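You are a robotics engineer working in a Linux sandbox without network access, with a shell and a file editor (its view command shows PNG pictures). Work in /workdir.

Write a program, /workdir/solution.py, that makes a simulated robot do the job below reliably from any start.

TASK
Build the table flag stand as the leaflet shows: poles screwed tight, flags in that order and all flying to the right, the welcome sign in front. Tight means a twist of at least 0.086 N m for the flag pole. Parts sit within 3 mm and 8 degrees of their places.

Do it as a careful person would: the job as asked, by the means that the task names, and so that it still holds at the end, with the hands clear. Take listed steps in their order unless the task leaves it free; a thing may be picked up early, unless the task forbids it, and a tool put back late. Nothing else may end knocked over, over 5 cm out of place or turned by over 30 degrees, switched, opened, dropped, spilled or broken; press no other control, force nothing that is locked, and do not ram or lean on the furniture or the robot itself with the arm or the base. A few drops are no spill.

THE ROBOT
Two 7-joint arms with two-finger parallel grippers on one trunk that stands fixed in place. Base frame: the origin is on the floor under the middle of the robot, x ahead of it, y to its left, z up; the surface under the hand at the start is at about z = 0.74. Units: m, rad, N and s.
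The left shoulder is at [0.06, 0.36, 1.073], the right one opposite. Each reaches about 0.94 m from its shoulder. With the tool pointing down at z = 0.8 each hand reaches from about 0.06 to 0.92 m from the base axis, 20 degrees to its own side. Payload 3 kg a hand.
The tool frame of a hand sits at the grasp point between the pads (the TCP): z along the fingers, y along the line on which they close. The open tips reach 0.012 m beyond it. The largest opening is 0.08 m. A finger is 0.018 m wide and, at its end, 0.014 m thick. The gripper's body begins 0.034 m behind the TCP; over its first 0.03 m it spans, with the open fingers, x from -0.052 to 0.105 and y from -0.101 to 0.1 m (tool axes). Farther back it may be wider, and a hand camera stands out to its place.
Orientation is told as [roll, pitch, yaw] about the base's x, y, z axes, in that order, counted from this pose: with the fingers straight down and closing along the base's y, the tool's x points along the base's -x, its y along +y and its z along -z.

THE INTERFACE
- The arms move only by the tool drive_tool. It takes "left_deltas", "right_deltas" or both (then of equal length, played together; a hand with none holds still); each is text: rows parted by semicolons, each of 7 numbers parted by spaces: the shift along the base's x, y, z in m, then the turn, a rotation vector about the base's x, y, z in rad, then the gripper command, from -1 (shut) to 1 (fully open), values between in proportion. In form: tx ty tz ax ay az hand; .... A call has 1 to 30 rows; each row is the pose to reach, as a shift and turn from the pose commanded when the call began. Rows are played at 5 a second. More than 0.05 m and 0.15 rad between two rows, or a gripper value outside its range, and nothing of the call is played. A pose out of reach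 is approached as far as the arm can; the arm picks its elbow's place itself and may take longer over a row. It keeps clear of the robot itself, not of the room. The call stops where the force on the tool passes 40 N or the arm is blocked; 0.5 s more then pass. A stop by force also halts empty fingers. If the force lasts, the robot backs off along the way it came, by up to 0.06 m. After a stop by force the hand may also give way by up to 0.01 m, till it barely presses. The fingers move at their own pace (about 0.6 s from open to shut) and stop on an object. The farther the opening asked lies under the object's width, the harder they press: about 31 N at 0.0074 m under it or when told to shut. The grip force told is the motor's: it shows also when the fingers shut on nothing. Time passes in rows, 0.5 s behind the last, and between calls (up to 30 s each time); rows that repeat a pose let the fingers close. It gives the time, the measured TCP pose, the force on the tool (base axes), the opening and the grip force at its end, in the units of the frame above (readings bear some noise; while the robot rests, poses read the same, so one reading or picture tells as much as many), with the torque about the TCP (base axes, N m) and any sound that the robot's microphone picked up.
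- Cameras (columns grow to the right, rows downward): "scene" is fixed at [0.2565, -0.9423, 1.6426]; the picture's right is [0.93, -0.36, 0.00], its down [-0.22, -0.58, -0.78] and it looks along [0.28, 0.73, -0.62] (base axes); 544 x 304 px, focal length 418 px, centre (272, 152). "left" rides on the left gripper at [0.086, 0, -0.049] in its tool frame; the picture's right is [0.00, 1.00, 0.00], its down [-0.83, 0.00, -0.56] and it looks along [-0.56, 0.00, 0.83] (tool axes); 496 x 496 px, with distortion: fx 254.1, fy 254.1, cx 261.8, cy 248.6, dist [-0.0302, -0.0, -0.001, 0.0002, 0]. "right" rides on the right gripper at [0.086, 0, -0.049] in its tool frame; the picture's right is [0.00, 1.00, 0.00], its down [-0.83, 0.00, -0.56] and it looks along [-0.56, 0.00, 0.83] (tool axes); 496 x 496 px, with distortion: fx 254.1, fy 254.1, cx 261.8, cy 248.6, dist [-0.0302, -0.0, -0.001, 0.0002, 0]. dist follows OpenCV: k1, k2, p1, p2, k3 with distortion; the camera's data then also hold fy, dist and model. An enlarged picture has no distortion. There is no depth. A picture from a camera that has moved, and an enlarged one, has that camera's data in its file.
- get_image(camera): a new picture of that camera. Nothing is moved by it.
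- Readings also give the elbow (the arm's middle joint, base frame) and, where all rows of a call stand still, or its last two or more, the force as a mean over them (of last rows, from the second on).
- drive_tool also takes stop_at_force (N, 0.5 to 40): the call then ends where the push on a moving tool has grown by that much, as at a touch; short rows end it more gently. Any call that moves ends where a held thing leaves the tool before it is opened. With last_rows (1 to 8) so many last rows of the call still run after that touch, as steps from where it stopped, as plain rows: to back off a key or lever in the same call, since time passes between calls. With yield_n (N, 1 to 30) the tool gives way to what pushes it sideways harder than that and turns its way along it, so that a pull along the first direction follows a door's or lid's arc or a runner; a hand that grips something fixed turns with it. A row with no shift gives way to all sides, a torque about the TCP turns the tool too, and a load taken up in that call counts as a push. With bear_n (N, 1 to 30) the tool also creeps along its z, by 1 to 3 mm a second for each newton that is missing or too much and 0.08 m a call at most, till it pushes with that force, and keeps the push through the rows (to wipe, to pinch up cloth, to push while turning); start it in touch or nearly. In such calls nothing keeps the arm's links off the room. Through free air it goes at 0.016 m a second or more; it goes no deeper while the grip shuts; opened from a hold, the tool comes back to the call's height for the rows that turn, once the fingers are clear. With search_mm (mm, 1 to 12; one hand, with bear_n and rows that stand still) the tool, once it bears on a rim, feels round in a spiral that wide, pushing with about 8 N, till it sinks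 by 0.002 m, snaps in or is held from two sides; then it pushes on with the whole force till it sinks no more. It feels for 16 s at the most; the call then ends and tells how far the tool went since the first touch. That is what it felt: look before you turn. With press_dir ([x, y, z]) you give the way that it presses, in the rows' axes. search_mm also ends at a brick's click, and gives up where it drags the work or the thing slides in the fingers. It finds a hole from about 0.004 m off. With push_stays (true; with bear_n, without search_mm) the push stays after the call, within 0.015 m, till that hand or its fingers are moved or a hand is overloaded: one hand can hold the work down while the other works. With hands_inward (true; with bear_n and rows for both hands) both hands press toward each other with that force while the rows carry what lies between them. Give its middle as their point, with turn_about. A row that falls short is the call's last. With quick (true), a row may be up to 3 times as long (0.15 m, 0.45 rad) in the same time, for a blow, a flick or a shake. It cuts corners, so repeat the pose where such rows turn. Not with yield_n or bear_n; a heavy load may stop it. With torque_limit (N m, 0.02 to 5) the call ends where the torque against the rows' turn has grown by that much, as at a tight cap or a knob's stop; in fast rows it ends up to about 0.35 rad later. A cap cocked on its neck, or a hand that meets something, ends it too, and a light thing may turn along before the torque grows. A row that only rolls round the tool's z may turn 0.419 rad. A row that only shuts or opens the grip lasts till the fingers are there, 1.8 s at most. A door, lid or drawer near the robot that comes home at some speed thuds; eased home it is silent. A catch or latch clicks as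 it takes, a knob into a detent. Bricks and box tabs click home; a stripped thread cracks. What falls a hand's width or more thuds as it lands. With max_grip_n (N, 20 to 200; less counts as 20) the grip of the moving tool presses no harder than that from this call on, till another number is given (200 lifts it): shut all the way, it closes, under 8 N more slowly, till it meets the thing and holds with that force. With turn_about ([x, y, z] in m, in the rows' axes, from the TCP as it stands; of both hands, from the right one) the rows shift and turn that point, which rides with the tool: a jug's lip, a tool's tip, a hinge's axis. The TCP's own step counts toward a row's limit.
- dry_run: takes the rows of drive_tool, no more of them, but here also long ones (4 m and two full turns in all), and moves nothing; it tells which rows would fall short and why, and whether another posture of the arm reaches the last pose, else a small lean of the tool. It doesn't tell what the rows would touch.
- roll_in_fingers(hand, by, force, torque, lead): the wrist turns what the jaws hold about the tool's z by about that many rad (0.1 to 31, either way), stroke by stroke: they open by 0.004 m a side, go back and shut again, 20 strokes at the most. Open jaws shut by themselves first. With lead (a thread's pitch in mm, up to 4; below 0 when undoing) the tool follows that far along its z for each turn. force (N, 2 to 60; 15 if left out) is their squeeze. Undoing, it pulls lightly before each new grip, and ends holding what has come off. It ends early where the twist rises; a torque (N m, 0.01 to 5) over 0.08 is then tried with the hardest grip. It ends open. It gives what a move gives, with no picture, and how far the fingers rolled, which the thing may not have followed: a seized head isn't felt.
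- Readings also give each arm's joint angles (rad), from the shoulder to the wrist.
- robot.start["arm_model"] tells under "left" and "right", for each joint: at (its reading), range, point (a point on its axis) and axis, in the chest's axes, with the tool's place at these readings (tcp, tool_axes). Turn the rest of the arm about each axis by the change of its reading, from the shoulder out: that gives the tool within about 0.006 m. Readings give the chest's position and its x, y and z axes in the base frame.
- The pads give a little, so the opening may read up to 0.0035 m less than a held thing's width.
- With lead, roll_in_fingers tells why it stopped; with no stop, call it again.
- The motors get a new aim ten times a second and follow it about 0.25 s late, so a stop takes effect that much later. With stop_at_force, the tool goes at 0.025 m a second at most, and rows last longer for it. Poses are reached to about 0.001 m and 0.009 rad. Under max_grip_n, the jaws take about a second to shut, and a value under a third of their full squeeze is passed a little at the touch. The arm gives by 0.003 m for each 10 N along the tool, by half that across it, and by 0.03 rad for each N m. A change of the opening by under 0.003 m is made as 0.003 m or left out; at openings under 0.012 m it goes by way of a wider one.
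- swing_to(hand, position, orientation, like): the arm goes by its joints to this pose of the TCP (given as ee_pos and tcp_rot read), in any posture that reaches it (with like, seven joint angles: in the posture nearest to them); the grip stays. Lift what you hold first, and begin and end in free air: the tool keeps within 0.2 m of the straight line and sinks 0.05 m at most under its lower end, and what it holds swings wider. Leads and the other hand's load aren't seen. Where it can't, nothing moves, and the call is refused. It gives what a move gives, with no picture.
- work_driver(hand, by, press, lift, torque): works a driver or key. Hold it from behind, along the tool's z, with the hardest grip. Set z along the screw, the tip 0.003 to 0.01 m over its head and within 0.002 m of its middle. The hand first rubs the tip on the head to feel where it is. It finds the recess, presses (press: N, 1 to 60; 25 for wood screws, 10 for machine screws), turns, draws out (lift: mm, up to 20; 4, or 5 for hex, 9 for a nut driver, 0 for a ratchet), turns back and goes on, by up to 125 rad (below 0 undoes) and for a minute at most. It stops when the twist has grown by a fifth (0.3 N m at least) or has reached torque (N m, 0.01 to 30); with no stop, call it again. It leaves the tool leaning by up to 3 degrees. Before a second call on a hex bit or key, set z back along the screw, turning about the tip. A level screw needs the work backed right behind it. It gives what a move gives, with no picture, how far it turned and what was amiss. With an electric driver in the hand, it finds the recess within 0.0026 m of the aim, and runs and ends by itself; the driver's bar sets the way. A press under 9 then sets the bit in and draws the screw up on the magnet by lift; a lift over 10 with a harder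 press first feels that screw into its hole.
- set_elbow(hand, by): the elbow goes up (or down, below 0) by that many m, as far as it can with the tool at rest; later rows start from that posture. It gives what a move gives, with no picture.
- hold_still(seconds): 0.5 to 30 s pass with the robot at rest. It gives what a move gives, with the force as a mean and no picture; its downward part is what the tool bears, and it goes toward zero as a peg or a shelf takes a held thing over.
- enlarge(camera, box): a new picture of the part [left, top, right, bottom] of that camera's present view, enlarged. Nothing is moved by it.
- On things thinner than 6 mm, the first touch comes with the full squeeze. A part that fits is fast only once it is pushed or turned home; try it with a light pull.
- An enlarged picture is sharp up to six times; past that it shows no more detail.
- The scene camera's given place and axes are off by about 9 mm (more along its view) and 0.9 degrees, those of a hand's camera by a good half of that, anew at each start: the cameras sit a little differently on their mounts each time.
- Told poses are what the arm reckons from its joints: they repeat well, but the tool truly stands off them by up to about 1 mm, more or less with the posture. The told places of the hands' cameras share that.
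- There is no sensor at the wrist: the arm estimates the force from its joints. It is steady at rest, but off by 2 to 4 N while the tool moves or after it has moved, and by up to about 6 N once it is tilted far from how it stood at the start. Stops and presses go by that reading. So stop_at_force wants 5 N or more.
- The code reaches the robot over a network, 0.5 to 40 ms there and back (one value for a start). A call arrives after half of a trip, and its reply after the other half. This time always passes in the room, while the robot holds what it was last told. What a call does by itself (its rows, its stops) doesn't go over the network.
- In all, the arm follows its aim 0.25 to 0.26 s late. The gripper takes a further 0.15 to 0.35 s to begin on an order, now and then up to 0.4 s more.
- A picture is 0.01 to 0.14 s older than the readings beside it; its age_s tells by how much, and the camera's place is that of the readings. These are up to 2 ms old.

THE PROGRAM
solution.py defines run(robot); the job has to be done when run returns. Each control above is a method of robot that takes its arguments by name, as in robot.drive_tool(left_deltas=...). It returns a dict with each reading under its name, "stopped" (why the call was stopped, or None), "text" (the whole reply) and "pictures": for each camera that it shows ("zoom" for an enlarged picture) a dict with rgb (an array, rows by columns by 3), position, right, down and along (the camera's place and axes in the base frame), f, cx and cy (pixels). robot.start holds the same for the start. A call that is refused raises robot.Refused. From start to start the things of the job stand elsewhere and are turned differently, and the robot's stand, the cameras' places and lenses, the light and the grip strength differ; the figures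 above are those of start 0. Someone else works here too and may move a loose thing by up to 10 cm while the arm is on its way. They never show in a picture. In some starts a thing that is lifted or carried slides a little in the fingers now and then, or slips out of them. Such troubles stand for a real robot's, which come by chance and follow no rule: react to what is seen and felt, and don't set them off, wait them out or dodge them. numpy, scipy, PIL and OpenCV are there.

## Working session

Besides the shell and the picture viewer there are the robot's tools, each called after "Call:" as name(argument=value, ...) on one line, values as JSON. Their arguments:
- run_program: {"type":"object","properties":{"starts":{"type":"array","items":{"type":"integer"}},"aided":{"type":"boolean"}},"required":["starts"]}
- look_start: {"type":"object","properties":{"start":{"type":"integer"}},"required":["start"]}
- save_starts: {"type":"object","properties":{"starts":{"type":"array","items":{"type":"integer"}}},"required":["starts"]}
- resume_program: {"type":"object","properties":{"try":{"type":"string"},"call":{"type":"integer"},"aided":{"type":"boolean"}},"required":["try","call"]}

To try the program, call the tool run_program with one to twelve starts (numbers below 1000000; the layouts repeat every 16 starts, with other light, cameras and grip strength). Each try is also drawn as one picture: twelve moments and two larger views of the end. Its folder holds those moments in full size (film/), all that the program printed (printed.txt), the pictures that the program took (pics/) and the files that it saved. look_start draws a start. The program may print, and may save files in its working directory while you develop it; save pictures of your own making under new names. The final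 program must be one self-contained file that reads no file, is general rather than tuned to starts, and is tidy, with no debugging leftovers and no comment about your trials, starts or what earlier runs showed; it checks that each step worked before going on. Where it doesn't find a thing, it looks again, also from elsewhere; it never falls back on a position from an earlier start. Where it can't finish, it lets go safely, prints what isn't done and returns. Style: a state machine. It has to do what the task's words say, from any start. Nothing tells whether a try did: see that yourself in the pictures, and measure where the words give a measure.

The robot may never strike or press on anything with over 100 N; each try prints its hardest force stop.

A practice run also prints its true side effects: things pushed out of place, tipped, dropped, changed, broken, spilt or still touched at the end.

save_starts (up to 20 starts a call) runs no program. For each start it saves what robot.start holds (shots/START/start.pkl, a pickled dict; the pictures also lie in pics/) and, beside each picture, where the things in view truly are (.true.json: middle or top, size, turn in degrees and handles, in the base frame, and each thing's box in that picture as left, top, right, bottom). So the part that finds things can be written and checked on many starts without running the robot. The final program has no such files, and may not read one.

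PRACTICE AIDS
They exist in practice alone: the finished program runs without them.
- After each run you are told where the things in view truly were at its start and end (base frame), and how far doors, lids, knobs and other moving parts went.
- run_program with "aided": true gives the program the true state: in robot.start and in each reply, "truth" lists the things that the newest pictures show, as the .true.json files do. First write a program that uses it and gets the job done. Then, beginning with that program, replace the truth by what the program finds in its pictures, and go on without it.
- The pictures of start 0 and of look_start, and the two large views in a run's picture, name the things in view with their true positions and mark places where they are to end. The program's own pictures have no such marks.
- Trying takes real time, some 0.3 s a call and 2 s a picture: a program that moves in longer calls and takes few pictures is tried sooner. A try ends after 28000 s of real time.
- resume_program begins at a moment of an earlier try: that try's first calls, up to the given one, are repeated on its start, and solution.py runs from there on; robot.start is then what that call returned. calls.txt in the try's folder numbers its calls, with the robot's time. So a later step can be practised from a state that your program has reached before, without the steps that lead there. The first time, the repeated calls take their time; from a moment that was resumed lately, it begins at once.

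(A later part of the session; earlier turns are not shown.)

```bash
cd /workdir; ls; wc -l src/*.py; cat build.py; cat sub.py; cat t69.py
```

```text
build.py
cal.pkl
dev.py
e1.py
ed.py
lg.sh
lib0.py
mk.py
mont.py
o_c.py
o_log.py
o_meas.py
o_r.py
o_x.py
o_y.py
pics
runs
shots
solution.py
src
src_bak1
src_bak2
src_bak3
src_bak4
src_bak5
start0
sub.py
t1.py
t10.py
t11.py
t12.py
t13.py
t14.py
t15.py
t16.py
t17.py
t18.py
t19.py
t2.py
t20.py
t21.py
t22.py
t23.py
t24.py
t25.py
t26.py
t27.py
t28.py
t29.py
t3.py
t30.py
t31.py
t32.py
t33.py
t34.py
t35.py
t36.py
t37.py
t38.py
t39.py
t4.py
t40.py
t5.py
t50.py
t51.py
t52.py
t53.py
t54.py
t55.py
t56.py
t57.py
t58.py
t59.py
t6.py
t60.py
t61.py
t62.py
t63.py
t64.py
t65.py
t66.py
t67.py
t68.py
t69.py
t7.py
t8.py
t9.py
tr.py
v
vis0.py
   102 src/a_head.py
    60 src/b_shapes.py
   246 src/c_vision.py
   223 src/d_survey.py
   222 src/e_arm.py
    79 src/f_room.py
   167 src/g_scene.py
   178 src/g_search.py
   494 src/h_plan.py
   560 src/j_work.py
   357 src/k_job.py
  2688 total
import glob,sys
# build.py [overlay files...] [runs/X/job_N.pkl ...]
s=''.join(open(f).read() for f in sorted(glob.glob('/workdir/src/*.py')))
R=[(int(f[:-4].split('_')[-1]),open(f,'rb').read()) for f in sys.argv[1:] if f.endswith('.pkl')]
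for f in sys.argv[1:]:
    if not f.endswith('.pkl'): s+='\n\n'+open(f).read()
if R: s+='\nRESUME=%r\n'%R
open('/workdir/solution.py','w').write(s)
compile(s,'solution.py','exec'); print(len(s.splitlines()),'lines')
def sub(f,a,b):
    f='/workdir/'+f; s=open(f).read(); assert s.count(a)==1,(f,a,s.count(a)); open(f,'w').write(s.replace(a,b))
from t68 import *
def edge_on_sign(view, pose, wz=0.02):
    near = math.copysign(60, pose.inverse()(view.eye.p)[0])
    slope = np.dstack([cv2.Sobel(tint, -1, 0, 1) for tint in view.tints()]) / 8
    x, z = np.meshgrid(np.arange(-8, 8, 0.1), np.arange(-10, 2, 0.25))
    score = -wz * np.abs(z) - 0.01 * np.abs(x)
    for corner, weight in (((near, 0, 36), 1.0), ((near, 0, 0), 0.6), ((-near, 0, 36), 0.6)):
        steps = [cv2.remap(slope, np.float32(view.project(pose(MM * (corner + np.dstack([x, 0 * x + y, z]))))), None, cv2.INTER_CUBIC) for y in (-0.7, 0, 0.7)]
        step = np.linalg.norm(np.mean(steps, 0), axis=2)
        score += weight * step / (step + 0.05)
    best = score.argmax()
    return pose @ Pose(MM * np.array([x.flat[best], 0, z.flat[best]])), score.max()
if __name__=='__main__':
    F=data(); ims=[]; far=[]
    for f in F:
        a=getfit(f); v=a[0][0]; p0=nominal(v,a[2]); p,q=edge_on_sign(v,p0); old=fit(*a)[0]
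        im,mark=strip(v,p0); mark(p,(255,0,255),1); mark(p0,(0,255,0),-1)
        n=f.split('/')[1][-2:]+' '+f.split('_')[-2]
        s=np.sign(p0.inverse()(v.eye.p)[0]); c=v.project(p(MM*np.array([-s*60,0,36])))
        fi=cv2.getRectSubPix(v.rgb[...,::-1].copy(),(22,30),tuple(map(float,c))); fi=cv2.resize(fi[::-1,::-1],(66,90),interpolation=cv2.INTER_CUBIC); cv2.line(fi,(50,45),(66,45),(255,0,255))
        im=np.vstack([fi,im[90:]])
        cv2.putText(im,n,(1,10),0,0.4,(0,255,255)); ims.append(im)
        d=p0.inverse()(p.p)*1000; print(n,'x%.1f z%.1f s%.2f old%.1f'%(d[0],d[2],q,p0.inverse()(old.p)[0]*1000),end=' | ')
    grid(ims,24,flip=False)
```

```bash
cd /workdir; cat src/a_head.py src/b_shapes.py
```

```text
"""Builds the table flag stand that the leaflet shows.

The program is a state machine (see Job at the end).  Everything is found with the
two hand cameras: a survey gives rough places, and every grasp and every fit is
measured again from close by, by laying a model's outline onto the pictures.
Lengths are in metres unless a name or a comment says mm.
"""
import collections
import enum
import functools
import itertools
import math

import cv2
import numpy as np
from scipy.optimize import least_squares
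from scipy.spatial import ConvexHull, KDTree
from scipy.spatial.transform import Rotation

MM = 0.001
UP = np.array([0.0, 0.0, 1.0])
HANDS = ("left", "right")


# ------------------------------------------------------------------ geometry

def turn(vector):
    """The rotation matrix of a rotation vector."""
    return cv2.Rodrigues(np.asarray(vector, float))[0]


def turn_of(matrix):
    """The rotation vector of a rotation matrix."""
    return Rotation.from_matrix(matrix).as_rotvec()


def yawed(yaw):
    return turn([0.0, 0.0, yaw])


def tool_frame(yaw=0.0, pitch=0.0, roll=0.0):
    """The tool's axes as columns; with no pitch and roll the fingers point down."""
    return Rotation.from_euler("xyz", [roll, pitch, yaw]).as_matrix() @ np.diag([-1.0, 1.0, -1.0])


def wrap(angle):
    return (angle + math.pi) % (2 * math.pi) - math.pi


def unit(vector):
    return vector / np.linalg.norm(vector)


def flat_distance(a, b):
    return float(np.hypot(a[0] - b[0], a[1] - b[1]))


def at_height(point, z):
    return np.array([point[0], point[1], z], float)


class Pose:
    """A place and a set of axes."""

    def __init__(self, p, R=None):
        self.p = np.array(p, float)
        self.R = np.eye(3) if R is None else np.array(R, float)

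    def __call__(self, points):
        return np.asarray(points, float) @ self.R.T + self.p

    def __matmul__(self, other):
        return Pose(self(other.p), self.R @ other.R)

    def inverse(self):
        return Pose(-self.R.T @ self.p, self.R.T)

    def shifted(self, shift):
        return Pose(self.p + shift, self.R)

    def raised(self, height):
        return self.shifted(height * UP)

    def nudged(self, x):
        """Shifted by x[:3] and turned by x[3:], both along its own axes."""
        return self @ Pose(x[:3], turn(x[3:]))

    @property
    def yaw(self):
        return math.atan2(-self.R[0, 1], self.R[1, 1])

    @property
    def lean(self):
        return math.acos(min(1.0, abs(self.R[2, 2])))


ORIGIN = Pose([0, 0, 0])


def spun(pose, angle):
    """A pose turned about its own z."""
    return Pose(pose.p, pose.R @ yawed(angle))

# ------------------------------------------------------------------ the parts
# A shape is a list of convex pieces, each given by its corners.

def lathe(*rings, sides=36):
    """A round piece from (radius, height) pairs in mm."""
    a = np.linspace(0, 2 * math.pi, sides, endpoint=False)
    return MM * np.concatenate([np.c_[r * np.cos(a), r * np.sin(a), np.full(sides, z)] for r, z in rings])


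def brick(x, y, z):
    """A box from its limits in mm."""
    return MM * np.array(list(itertools.product(x, y, z)), float)


TABLE = 0.74
TABLE_WIDTH = 1.25
ROSETTE_HEIGHT = 9 * MM
ROSETTE = [lathe((17, 0), (17, 7.5), (15.5, 9))]
BALL_HEIGHT = 22.8 * MM
FINIAL = [lathe((6.6, 0), (6.6, 14), (4.6, 16)),
          lathe(*[(8 * math.cos(a), 22.8 + 8 * math.sin(a)) for a in np.linspace(-1.5, 1.5, 17)])]
POLE_LENGTH = 185 * MM
SHOULDER_HEIGHT = 115 * MM
POLE = [lathe((8, 0), (8, 28), (6, 32)), lathe((5.9, 32), (5.9, 115)), lathe((2.8, 115), (2.8, 182.6), (1.7, 185))]
FLAG_HEIGHT = 56 * MM
FLAG = [lathe((5.65, 0), (5.65, 56)), brick((5, 85), (-0.7, 0.7), (0, 56))]
SIGN_HEIGHT = 36 * MM
SIGN = [brick((-60, 60), (-1.5, 1.5), (0, 36))]
SIGN_IN_SLOT = [brick((-60, 60), (-1.5, 1.5), (10, 36))]
SIGN_EDGE = [brick((-60, 60), (-1.5, 1.5), (36,))]

# The base's frame lies on its top face: x to the right and y to the back, seen from the front.
BASE = [brick((-190, 190), (-45, 45), (-30, 0))]
BASE_TOP = TABLE + 30 * MM
STUD_HEIGHT = 19.2 * MM
STUD = [lathe((3, 0), (3, 17.4), (2, 19.2))]
STUD_PLACES = MM * np.array([[x, 8.0, 0.0] for x in (-150, -50, 50, 150)])
THREAD_TURN = 25.0      # in rad, from where a pole rests on its stud until it is down
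SLOT_PLACE = MM * np.array([0.0, -31.0, 0.0])
SLOT_DEPTH = 10 * MM
SLOT = [brick((-61, 61), (-2.1, 2.1), (0,))]

BLOCK = [brick((-70, 70), (-70, 70), (-6, 24))]
BLOCK_TOP = TABLE + 30 * MM
BLOCK_FLOOR = TABLE + 6 * MM
BLOCK_HOLES = MM * np.array([[x, y, 0.0] for x in (-35, 35) for y in (-35, 35)])

# The rack's frame lies at the foot of its first flag, with x along the flags and y to the back.
RACK = [brick((-25, 115), (-68, 143), (-16, 0))]
RACK_SURROUND = MM * np.array([(-37, -80, 0), (127, -80, 0), (127, 155, 0), (-37, 155, 0)])
RACK_TOP = TABLE + 16 * MM
PEG = [lathe((2.6, 0), (2.6, 25))]
SIGN_IN_RACK = MM * np.array([45.0, -45.0, -10.0])

# As the leaflet shows them, from left to right.
FLAG_ORDER = ("blue", "yellow", "red", "green")

# Tints as (log red/green, log green/blue), counted from the grey of the table.
FLAG_TINTS = {"green": (-0.75, 0.48), "red": (1.08, 0.08), "yellow": (0.26, 1.42), "blue": (-0.33, -0.56)}
```

```bash
cd /workdir; cat src/c_vision.py src/d_survey.py
```

```text
# ------------------------------------------------------------------ pictures

CAMERA_TILT = math.atan2(0.562, 0.827)
MOUNT = Pose([0.086, 0.0, -0.049], np.array([[0, 1, 0],
                                             [-math.cos(CAMERA_TILT), 0, -math.sin(CAMERA_TILT)],
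                                             [-math.sin(CAMERA_TILT), 0, math.cos(CAMERA_TILT)]]).T)
FEWEST_SIGHTS = 8       # that a calibration may rest on


class Camera:
    """What has been learned about one hand's camera."""

    def __init__(self):
        self.mend = np.zeros(6)     # from its told pose to its true one
        self.lift = 0.0             # added to the arm's heights, so that the table is at TABLE
        self.grey = np.zeros(3)     # the tints that it gives to the table
        self.calibrated = False


class View:
    """One undistorted picture of a hand camera."""

    def __init__(self, picture, camera, opening=0.08):
        self.rgb = picture["rgb"]
        self.camera = camera
        self.opening = opening
        self.carried = []           # the pieces of what the hand held
        self.f = picture["f"]
        self.centre = np.array([picture["cx"], picture["cy"]]) - 0.5
        axes = np.array([picture["right"], picture["down"], picture["along"]]).T
        self.told = Pose(picture["position"], Rotation.from_matrix(axes).as_matrix())
        self.size = self.rgb.shape[1], self.rgb.shape[0]

    @property
    def eye(self):
        return self.told.nudged(self.camera.mend).raised(self.camera.lift)

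    @property
    def tool(self):
        return (self.told @ MOUNT.inverse()).raised(self.camera.lift)

    def project(self, points, eye=None):
        eye = eye or self.eye
        q = (np.asarray(points) - eye.p) @ eye.R
        return self.f * q[..., :2] / np.maximum(q[..., 2:], 0.005) + self.centre

    def ray(self, pixel):
        return self.eye.R @ np.r_[(np.asarray(pixel) - self.centre) / self.f, 1.0]

    def on_level(self, pixel, z):
        """Where the ray through a pixel meets the level z."""
        ray, origin = self.ray(pixel), self.eye.p
        return origin + ray * (z - origin[2]) / ray[2]

    def scale(self, point):
        """Pixels per metre at a point."""
        eye = self.eye
        return self.f / max(0.02, (point - eye.p) @ eye.R[:, 2])

    def tints(self, blur=1.0):
        """Maps of log red/green, log green/blue and log brightness, counted from the table's."""
        logs = np.log(cv2.GaussianBlur(self.rgb.astype(np.float32), (0, 0), blur) + 8)
        grey = self.camera.grey.astype(np.float32)
        return logs[..., 0] - logs[..., 1] - grey[0], logs[..., 1] - logs[..., 2] - grey[1], logs[..., 1] - grey[2]

    def cover(self, pieces):
        """The mask of the pixels that convex pieces (in the base frame) cover."""
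        mask = np.zeros(self.rgb.shape[:2], np.uint8)
        for piece in pieces:
            hull = cv2.convexHull(np.clip(self.project(piece), -2e4, 2e4).astype(np.float32))
            cv2.fillConvexPoly(mask, np.round(16 * hull).astype(np.int32), 1, shift=4)
        return mask

    def hand_pieces(self):
        """The fingers and the gripper's body, a little too large, in the base frame."""
        half = self.opening / 2 / MM
        pieces = [brick((-26, 26), (-105, 105), (-45, -33.5))]
        for side in (-1, 1):
            pieces.append(brick((-10.5, 10.5), side * (half + np.array([-1.5, 16])), (-13, 13.5)))
            pieces.append(np.r_[brick((-11, 11), side * (half + np.array([5, 18])), (-5,)),
                                brick((-13, 13), side * (half + np.array([3, 30])), (-36, -24))])
        tool = self.tool
        return [tool(piece) for piece in pieces]


def ramp(value, low, high):
    return np.clip((value - low) / (high - low), 0, 1)


def brass(a, b, light):
    return np.minimum(b, 1.0)


def steel(a, b, light):
    return light - 1.5 * np.clip(b, -0.1, 0.4)


def likeness(tint):
    """A feature that is highest where the picture has this tint."""
    return lambda a, b, light: -np.minimum(np.hypot(a - tint[0], b - tint[1]), 0.8)


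def outline(view, pieces, hidden, step=3.0):
    """Points along the visible outline of convex pieces: where they are in space, and their normals in the picture."""
    blocked = view.cover(pieces) | hidden
    points, normals = [], []
    for piece in pieces:
        pixels = view.project(piece)
        corners = cv2.convexHull(pixels.astype(np.float32), returnPoints=False)[:, 0]
        following = np.roll(corners, -1)
        edge = pixels[following] - pixels[corners]
        length = np.linalg.norm(edge, axis=1) + 1e-9
        way = np.r_[0, np.cumsum(length)]
        along = np.arange(step / 2, way[-1], max(step, way[-1] / 1500))
        k = np.searchsorted(way, along) - 1
        share = ((along - way[k]) / length[k])[:, None]
        point = piece[corners[k]] * (1 - share) + piece[following[k]] * share
        normal = np.c_[edge[k, 1], -edge[k, 0]] / length[k, None]
        outside = np.round(view.project(point) + 2 * normal).astype(int)
        seen = np.all((outside > 4) & (outside < np.array(view.size) - 5), axis=1)
        seen[seen] = blocked[outside[seen, 1], outside[seen, 0]] == 0
        points.append(point[seen])
        normals.append(normal[seen])
    return np.concatenate(points), np.concatenate(normals)


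def best_overlay(feature, pixels, normals, reach, stretch):
    """An outline's pixels, shifted by up to reach and stretched by up to that share, where they lie best on edges."""
    smooth = cv2.GaussianBlur(cv2.pyrDown(feature), (0, 0), 0.7)
    slope = np.dstack([cv2.Sobel(smooth, -1, 1, 0), cv2.Sobel(smooth, -1, 0, 1)]) / 16
    slope /= np.linalg.norm(slope, axis=2, keepdims=True) + 0.02
    rarity = 1 / (((normals @ normals[::4].T) ** 4).mean(1) + 0.05)    # so that the ends of a slim shape count, too
    inward = -normals * rarity[:, None] / rarity.sum()
    reach = max(1, round(reach / 2))
    border = reach + 60
    slope = cv2.copyMakeBorder(slope, *[border] * 4, cv2.BORDER_CONSTANT)
    offsets = np.arange(-reach, reach + 1) / reach
    dislike = 0.03 * (offsets[:, None] ** 2 + offsets ** 2)
    spokes = pixels - pixels.mean(0)
    count = min(6, int(stretch * np.abs(spokes).max() / 3))
    tries = []
    for share in np.linspace(-1, 1, 2 * count + 1) * bool(count):
        stretched = pixels + share * min(stretch, 0.2) * spokes
        spots = np.round(stretched / 2).astype(int) + border
        low, high = spots.min(0), spots.max(0) + 1
        template = np.zeros((high[1] - low[1], high[0] - low[0], 2), np.float32)
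        np.add.at(template, (spots[:, 1] - low[1], spots[:, 0] - low[0]), inward)
        window = slope[low[1] - reach:high[1] + reach, low[0] - reach:high[0] + reach]
        _, score, _, corner = cv2.minMaxLoc(cv2.matchTemplate(window, template, cv2.TM_CCORR) - dislike)
        tries.append((score - 0.02 * share ** 2, stretched + 2 * (np.array(corner) - reach)))
    return max(tries, key=lambda scored: scored[0])[1]


def nearest_edges(feature, pixels, normals, reach):
    """How far along each normal the feature falls off most steeply, and by how much."""
    steps = np.arange(-reach - 1.5, reach + 1.6, 0.5)
    spots = (pixels[:, None] + normals[:, None] * steps[:, None]).astype(np.float32)
    profile = cv2.remap(feature, spots[..., 0], spots[..., 1], cv2.INTER_CUBIC, borderMode=cv2.BORDER_REPLICATE)
    fall = profile[:, :-4] - profile[:, 4:]
    k = fall[:, 1:-1].argmax(1) + 1
    before, peak, after = (fall[np.arange(len(k)), k + j] for j in (-1, 0, 1))
    return steps[k + 2] + 0.5 * np.clip(0.5 * (before - after) / np.minimum(before - 2 * peak + after, -1e-6), -1, 1), peak


def fit(views, shape, guess, feature, spread, reach, behind=(), pivot=ORIGIN):
    """Lays a shape's outline onto pictures.

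    spread tells how far (mm, mrad) the pose may differ from the guess, along and about the axes of the pivot,
    a pose in the shape's frame; reach is how far off the guess may look; behind lists pieces that hide the shape.
    Returns the pose and the share of the outline that has an edge under it.
    """
    spread = np.maximum(np.array(spread, float), 1e-3)
    maps = [feature(*view.tints()).astype(np.float32) for view in views]
    eyes = [view.eye for view in views]
    masks = [cv2.dilate(view.cover(view.hand_pieces() + list(behind)), np.ones((7, 7), np.uint8)) for view in views]
    anchor = guess @ pivot

    def posed(x):
        return anchor.nudged(x[:6] * spread * MM) @ pivot.inverse()

    def misfit(x, matches):
        pose = posed(x)
        gaps = [weight * (((view.project(pose(own), eye) - spots) * normals).sum(1) + x[6])
                for view, eye, own, normals, spots, weight in matches]
        return np.concatenate(gaps)

    x = np.zeros(7)
    for window in (None, 7, 4, 3, 3):
        pose, matches, hits = posed(x), [], []
        for view, eye, picture, mask in zip(views, eyes, maps, masks):
            points, normals = outline(view, [pose(piece) for piece in shape], mask)
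            if len(points) < 12:
                continue
            pixels, scale = view.project(points), view.scale(points.mean(0))
            if window is None:
                depth = min(reach, MM * np.linalg.norm(spread[:3] * (view.eye.R[:, 2] @ anchor.R)))
                spots = best_overlay(picture, pixels, normals, reach * scale, depth * scale / view.f)
                weight = np.ones(len(pixels))
            else:
                grain = max(1.0, 0.18 * MM * scale)
                offset, strength = nearest_edges(picture, pixels, normals, round(window * grain))
                spots = pixels + normals * offset[:, None]
                miss = (offset - x[6]) / grain
                weight = ramp(strength, 0.02, 0.10) / np.sqrt(1 + (miss / (0.35 * window)) ** 2)
                hits.extend((strength > 0.04) & (np.abs(miss) < 1.6))
            matches.append((view, eye, pose.inverse()(points), normals, spots, weight * min(1.0, 6 / math.sqrt(len(points)))))
        if len(matches) < len(views) / 2:
            return guess, 0.0
        x = least_squares(lambda y: np.r_[misfit(y, matches), y], x, max_nfev=8).x
    return posed(x), float(np.mean(hits))


def calibrate(camera, groups, shape, place, screens):
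    """Finds a camera's true place on the hand from pictures of one standing part.

    The pictures of a group share the arm's posture, and so its small error.
    Returns whether the pictures agree with each other; the camera is changed only if they do.
    """
    middle = np.concatenate(shape).mean(0)
    sights = []
    for number, views in enumerate(groups):
        for view in views:
            pose, quality = fit([view], shape, Pose(place), brass, (30, 30, 10, 0, 0, 0), 25 * MM, screens)
            if quality > 0.5:
                sights.append((number, view, view.project(pose(middle)), view.scale(place) * MM))

    def misses(x):
        errors = MM * x[9:].reshape(-1, 3)
        return np.concatenate([(view.project(place + middle + MM * x[6:9] + errors[number],
                                             view.told.nudged(MM * x[:6])) - pixel) / scale
                               for number, view, pixel, scale in sights])

    while len(sights) >= FEWEST_SIGHTS:
        x = np.zeros(9 + 3 * len(groups))
        for _ in range(7):      # a posture whose error turns out large counts for less
            postures = np.hypot(0.2, 0.6 * np.linalg.norm(x[9:].reshape(-1, 3), axis=1))
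            spread = np.r_[[8] * 3, [12] * 3, 30, 30, 0.6, np.repeat(postures, 3)]
            x = least_squares(lambda y: np.r_[misses(y) / 0.07, y / spread], x).x
        errors = np.abs(misses(x))
        if errors.max() < 0.6 and abs(x[8]) < 2:
            camera.mend, camera.lift, camera.calibrated = MM * x[:6], -MM * x[8], True
            return True
        del sights[errors.argmax() // 2]
    return False


# ------------------------------------------------------------------ the survey

class Survey:
    """Pictures of the whole table, fused into maps seen from above, one level at a time."""

    CELL = 2.5 * MM
    CORNER = np.array([0.22, -0.70])
    SIZE = (360, 620)

    def __init__(self, views):
        self.views = views
        self.tints = [view.tints(0.7) for view in views]
        self.clear = [1 - cv2.dilate(view.cover(view.hand_pieces() + view.carried), np.ones((31, 31), np.uint8))
                      for view in views]
        self.x, self.y = (self.CORNER[k] + self.CELL * index for k, index in enumerate(np.indices(self.SIZE)))

    def hide(self, pieces):
        """Leaves out what these pieces cover, so that tall things cast no ghosts."""
        for view, clear in zip(self.views, self.clear):
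            clear[cv2.dilate(view.cover(pieces), np.ones((9, 9), np.uint8)) > 0] = 0

    def level(self, z, *memberships):
        """For each membership function, its mean over the pictures that show each cell at height z."""
        cells = np.dstack([self.x, self.y, np.full(self.SIZE, z)])
        sums = np.zeros((len(memberships) + 1,) + self.SIZE, np.float32)
        for view, tints, clear in zip(self.views, self.tints, self.clear):
            u, v = np.moveaxis(np.clip(view.project(cells), -9, 999).astype(np.float32), 2, 0)
            nearness = (0.3 ** 2 / ((cells - view.eye.p) ** 2).sum(2)) ** 2
            weight = cv2.remap(clear, u, v, cv2.INTER_NEAREST) * nearness
            sums[-1] += weight
            for k, membership in enumerate(memberships):
                sums[k] += weight * cv2.remap(membership(*tints).astype(np.float32), u, v, cv2.INTER_LINEAR)
        return sums[:-1] / (sums[-1] + 1e-4)

    def mean_over(self, level, inside, radius, yaw=0.0):
        """A map's mean round each cell, over the offsets (x, y in a frame turned by yaw) that inside accepts."""
        n = round(radius / self.CELL)
        dx, dy = (np.indices((2 * n + 1, 2 * n + 1)) - n) * self.CELL
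        kernel = inside(dx * math.cos(yaw) + dy * math.sin(yaw), dy * math.cos(yaw) - dx * math.sin(yaw))
        return cv2.filter2D(level, -1, (kernel / kernel.sum()).astype(np.float32), borderType=cv2.BORDER_CONSTANT)

    def over_ring(self, level, inner, outer):
        return self.mean_over(level, lambda x, y: (np.hypot(x, y) >= inner) & (np.hypot(x, y) <= outer), outer)

    def peak(self, score):
        cell = np.unravel_index(score.argmax(), score.shape)
        return np.array([self.x[cell], self.y[cell], TABLE]), float(score[cell])

    def best_pose(self, score_map, yaws):
        """The pose and the score of the highest peak of score_map(yaw)."""
        yaw = max(yaws, key=lambda angle: score_map(angle).max())
        yaw = max(yaw + np.radians(np.arange(-3, 3.1, 1)), key=lambda angle: score_map(angle).max())
        place, value = self.peak(score_map(yaw))
        return Pose(place, yawed(yaw)), value

    def slab(self, inner, outer, half_x, half_y, yaw):
        """How well a rectangle round each cell holds the map inner and is framed by the map outer."""
        def grown(by):
            return lambda x, y: (np.abs(x) < half_x + by) & (np.abs(y) < half_y + by)

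        radius = math.hypot(half_x, half_y) + 0.03
        frame = self.mean_over(outer, lambda x, y: grown(0.018)(x, y) & ~grown(0.002)(x, y), radius, yaw)
        return self.mean_over(inner, grown(0), radius, yaw) * (0.2 + frame)

    def within(self, place, radius):
        return np.hypot(self.x - place[0], self.y - place[1]) < radius

    def floors(self, fixtures):
        """The levels that a part can rest on, each with the mask of its cells."""
        floors, bare = [], np.ones(self.SIZE, bool)
        for fixture in fixtures:
            inside = fixture.covers(np.dstack([self.x, self.y, np.zeros(self.SIZE)]))
            floors.append((fixture.top, inside))
            bare &= ~inside
        return [(TABLE, bare)] + floors

    def loose_parts(self, fixtures):
        """The places of the rosettes and of the standing finials, each list with the clearest first."""
        found = []
        taken = np.zeros(self.SIZE, bool)
        for height, core, ring, least in ((7 * MM, 13 * MM, (23 * MM, 30 * MM), 0.62), (21 * MM, 5 * MM, (15 * MM, 22 * MM), 0.4)):
            score, floor = np.zeros(self.SIZE), np.zeros(self.SIZE)
            for z, inside in self.floors(fixtures):
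                metal, bare = self.level(z + height, is_brass, is_table)
                if z > TABLE:
                    metal, bare = self.level(z + height, is_bright_brass, lambda *tints: 1 - is_bright_brass(*tints))
                score += inside * self.over_ring(metal, 0, core) * ramp(self.over_ring(bare, *ring), 0.3, 0.75)
                floor[inside] = z
            places = []
            while len(places) < len(STUD_PLACES):
                place, value = self.peak(np.where(taken, 0, score))
                if value < least:
                    break
                places.append(at_height(place, floor[self.within(place, MM)][0]))
                taken |= self.within(place, core + 14 * MM)
            found.append(places)
        return found

    def moved(self, fixture):
        """The new pose of a base, block or rack if it has been moved, else None."""
        corners = fixture.shape[0]
        middle, half = fixture.pose @ Pose(corners.mean(0)), np.ptp(corners, axis=0) / 2
        wood, bare = self.level(fixture.top, is_dark_wood if fixture.kind == "base" else is_light_wood, is_table)

        def score(yaw, radius=0.13):
            return self.within(middle.p, radius) * self.slab(wood, bare, half[0], half[1], yaw)

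        pose, value = self.best_pose(score, middle.yaw + np.radians(np.arange(-36, 37, 6)))
        if value < 1.08 * score(middle.yaw, 4 * MM).max() + 0.02:
            return None
        return Pose(at_height(pose.p, middle.p[2]), pose.R) @ Pose(-corners.mean(0))

    def base(self):
        wood, bare, light = self.level(BASE_TOP, is_dark_wood, is_table, lambda a, b, light: light)
        pose, value = self.best_pose(lambda yaw: self.slab(wood, bare, 0.19, 0.045, yaw), np.radians(np.arange(0, 180, 6)))
        if value < 0.5:
            return None
        pose = Pose(at_height(pose.p, BASE_TOP), pose.R)

        def slot_depth(candidate):
            across = SLOT_PLACE[1] + MM * np.arange(-12, 11, 2.0)
            points = candidate(np.array([[(x, y, 0) for x in np.linspace(-0.05, 0.05, 21)] for y in across]))
            cells = ((points[..., :2] - self.CORNER) / self.CELL).astype(np.float32)
            profile = cv2.remap(light, cells[..., 1], cells[..., 0], cv2.INTER_LINEAR).mean(1)
            return np.max(np.minimum(profile[:-6], profile[6:]) - profile[3:-3])

        return max(pose, Pose(pose.p, pose.R @ yawed(math.pi)), key=slot_depth)

    def block(self):
        """The block that holds the poles, and the places of the poles that stand in it."""
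        wood, bare = self.level(BLOCK_TOP, is_light_wood, is_table)
        metal = np.minimum(*(self.level(BLOCK_TOP + height, is_brass)[0] for height in (0.015, 0.04)))

        def score(yaw):
            feet = self.mean_over(metal, lambda x, y: np.hypot(np.abs(x) - 0.035, np.abs(y) - 0.035) < 0.006, 0.06, yaw)
            return self.slab(wood, bare, 0.07, 0.07, yaw) * (1 + 2 * feet)

        pose, value = self.best_pose(score, np.radians(np.arange(-45, 45, 6)))
        if value < 0.8:
            return None, []
        pose = Pose(at_height(pose.p, BLOCK_FLOOR), pose.R)
        return pose, [place for place in pose(BLOCK_HOLES)
                      if metal[self.within(place, 0.008)].max() > 0.6]

    def flags(self):
        """The flags in the rack, by colour: the foot of the sleeve, with x toward the free end."""
        members = [lambda a, b, light, tint=tint: ramp(np.hypot(a - tint[0], b - tint[1]), 0.5, 0.3)
                   for tint in FLAG_TINTS.values()]
        high = self.level(RACK_TOP + FLAG_HEIGHT - 4 * MM, *members)
        over = self.level(RACK_TOP + FLAG_HEIGHT + 14 * MM, *members)
        maps = dict(zip(FLAG_TINTS, high * (1 - 0.8 * over)))
        anchor, _ = self.peak(self.over_ring(maps["green"], 0, 0.05) * self.over_ring(maps["red"], 0, 0.1))
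        near = self.within(anchor, 0.18)

        def panels(yaw):
            return {colour: self.peak(near * self.mean_over(
                level, lambda x, y: (np.abs(x) < 0.045) & (np.abs(y) < 0.004), 0.046, yaw)) for colour, level in maps.items()}

        yaw = max(np.radians(np.arange(-150, -29, 3)), key=lambda angle: sum(v for _, v in panels(angle).values()))
        return {colour: Pose(at_height(place, RACK_TOP), yawed(yaw)) @ Pose([-39.5 * MM, 0, 0])
                for colour, (place, value) in panels(yaw).items() if value > 0.2}

    def wall(self):
        """Points on the wall that runs along the table's left edge; the right edge is the one that shows well."""
        bare = self.level(TABLE, is_table)[0][(self.x[:, 0] > 0.35) & (self.x[:, 0] < 0.6)].mean(0)
        y = self.y[0, np.argmax(bare > 0.5)] + TABLE_WIDTH
        return np.array([(x, y, z) for x in np.arange(0.2, 1.0, 0.025) for z in np.arange(TABLE, 1.4, 0.025)])

    def clutter(self, known):
        """Points on the walls of whatever else borders on the bare table, leaving out the known pieces."""
        self.hide(known)
        other, paper = self.level(TABLE, lambda *tints: 1 - is_table(*tints), is_paper)
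        other = (cv2.GaussianBlur(other, (0, 0), 1.5) > 0.55).astype(np.uint8)
        other = cv2.morphologyEx(other, cv2.MORPH_OPEN, np.ones((5, 5), np.uint8))
        other = cv2.morphologyEx(other, cv2.MORPH_CLOSE, np.ones((7, 7), np.uint8))
        count, labels, stats, _ = cv2.connectedComponentsWithStats(other)
        large = (stats[:, cv2.CC_STAT_AREA] > 1500) & (np.arange(count) > 0)
        other = large[labels].astype(np.uint8)
        rim = other > cv2.erode(other, np.ones((3, 3), np.uint8))
        leaflet = self.over_ring(paper * other, 0, 0.025) > 0.4 * self.over_ring(np.float32(other), 0, 0.025)
        return np.array([(*(self.CORNER + self.CELL * (cell + 1.5) + (0.45 * height * leaflet[tuple(cell)], 0)), TABLE + height)
                         for cell in np.unique(np.argwhere(rim) // 4, axis=0) * 4 for height in np.arange(0.005, 0.13, 0.02)])


def is_table(a, b, light):
    return ramp(np.hypot(a, 0.7 * b), 0.16, 0.08) * ramp(light, 0.34, 0.24)


def is_paper(a, b, light):
    return ramp(np.hypot(a, 0.7 * b), 0.16, 0.08) * ramp(light, 0.24, 0.34)


def is_brass(a, b, light):
    return ramp(b, 0.3, 0.55) * ramp(np.abs(a - 0.2), 0.5, 0.35)


def is_bright_brass(a, b, light):
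    """Brass, as against light wood."""
    return ramp(b, 0.5, 0.75) * ramp(np.abs(a - 0.2), 0.5, 0.35)


def is_dark_wood(a, b, light):
    return ramp(a, 0.06, 0.14) * ramp(b - a, 0.1, 0.02) * ramp(a, 0.8, 0.6)


def is_light_wood(a, b, light):
    return ramp(a, 0.08, 0.15) * ramp(b, 0.15, 0.25) * ramp(b - a, -0.02, 0.06)


def table_tint(views):
    """The tints that a camera gives to the table: the commonest ones in the middle of the work area."""
    cells = np.array([(x, y, TABLE) for x in np.arange(0.35, 0.85, 0.01) for y in np.arange(-0.25, 0.45, 0.01)])
    samples = []
    for view in views:
        u, v = np.round(view.project(cells)).astype(int).T
        seen = (u >= 0) & (u < view.size[0]) & (v >= 0) & (v < 0.7 * view.size[1])
        samples.append(np.dstack(view.tints(2.0))[v[seen], u[seen]] + view.camera.grey)
    samples = np.concatenate(samples)
    tint = np.median(samples, 0)
    for radius in (0.15, 0.08):
        tint = np.median(samples[np.linalg.norm((samples - tint)[:, :2], axis=1) < radius], 0)
    return tint
```

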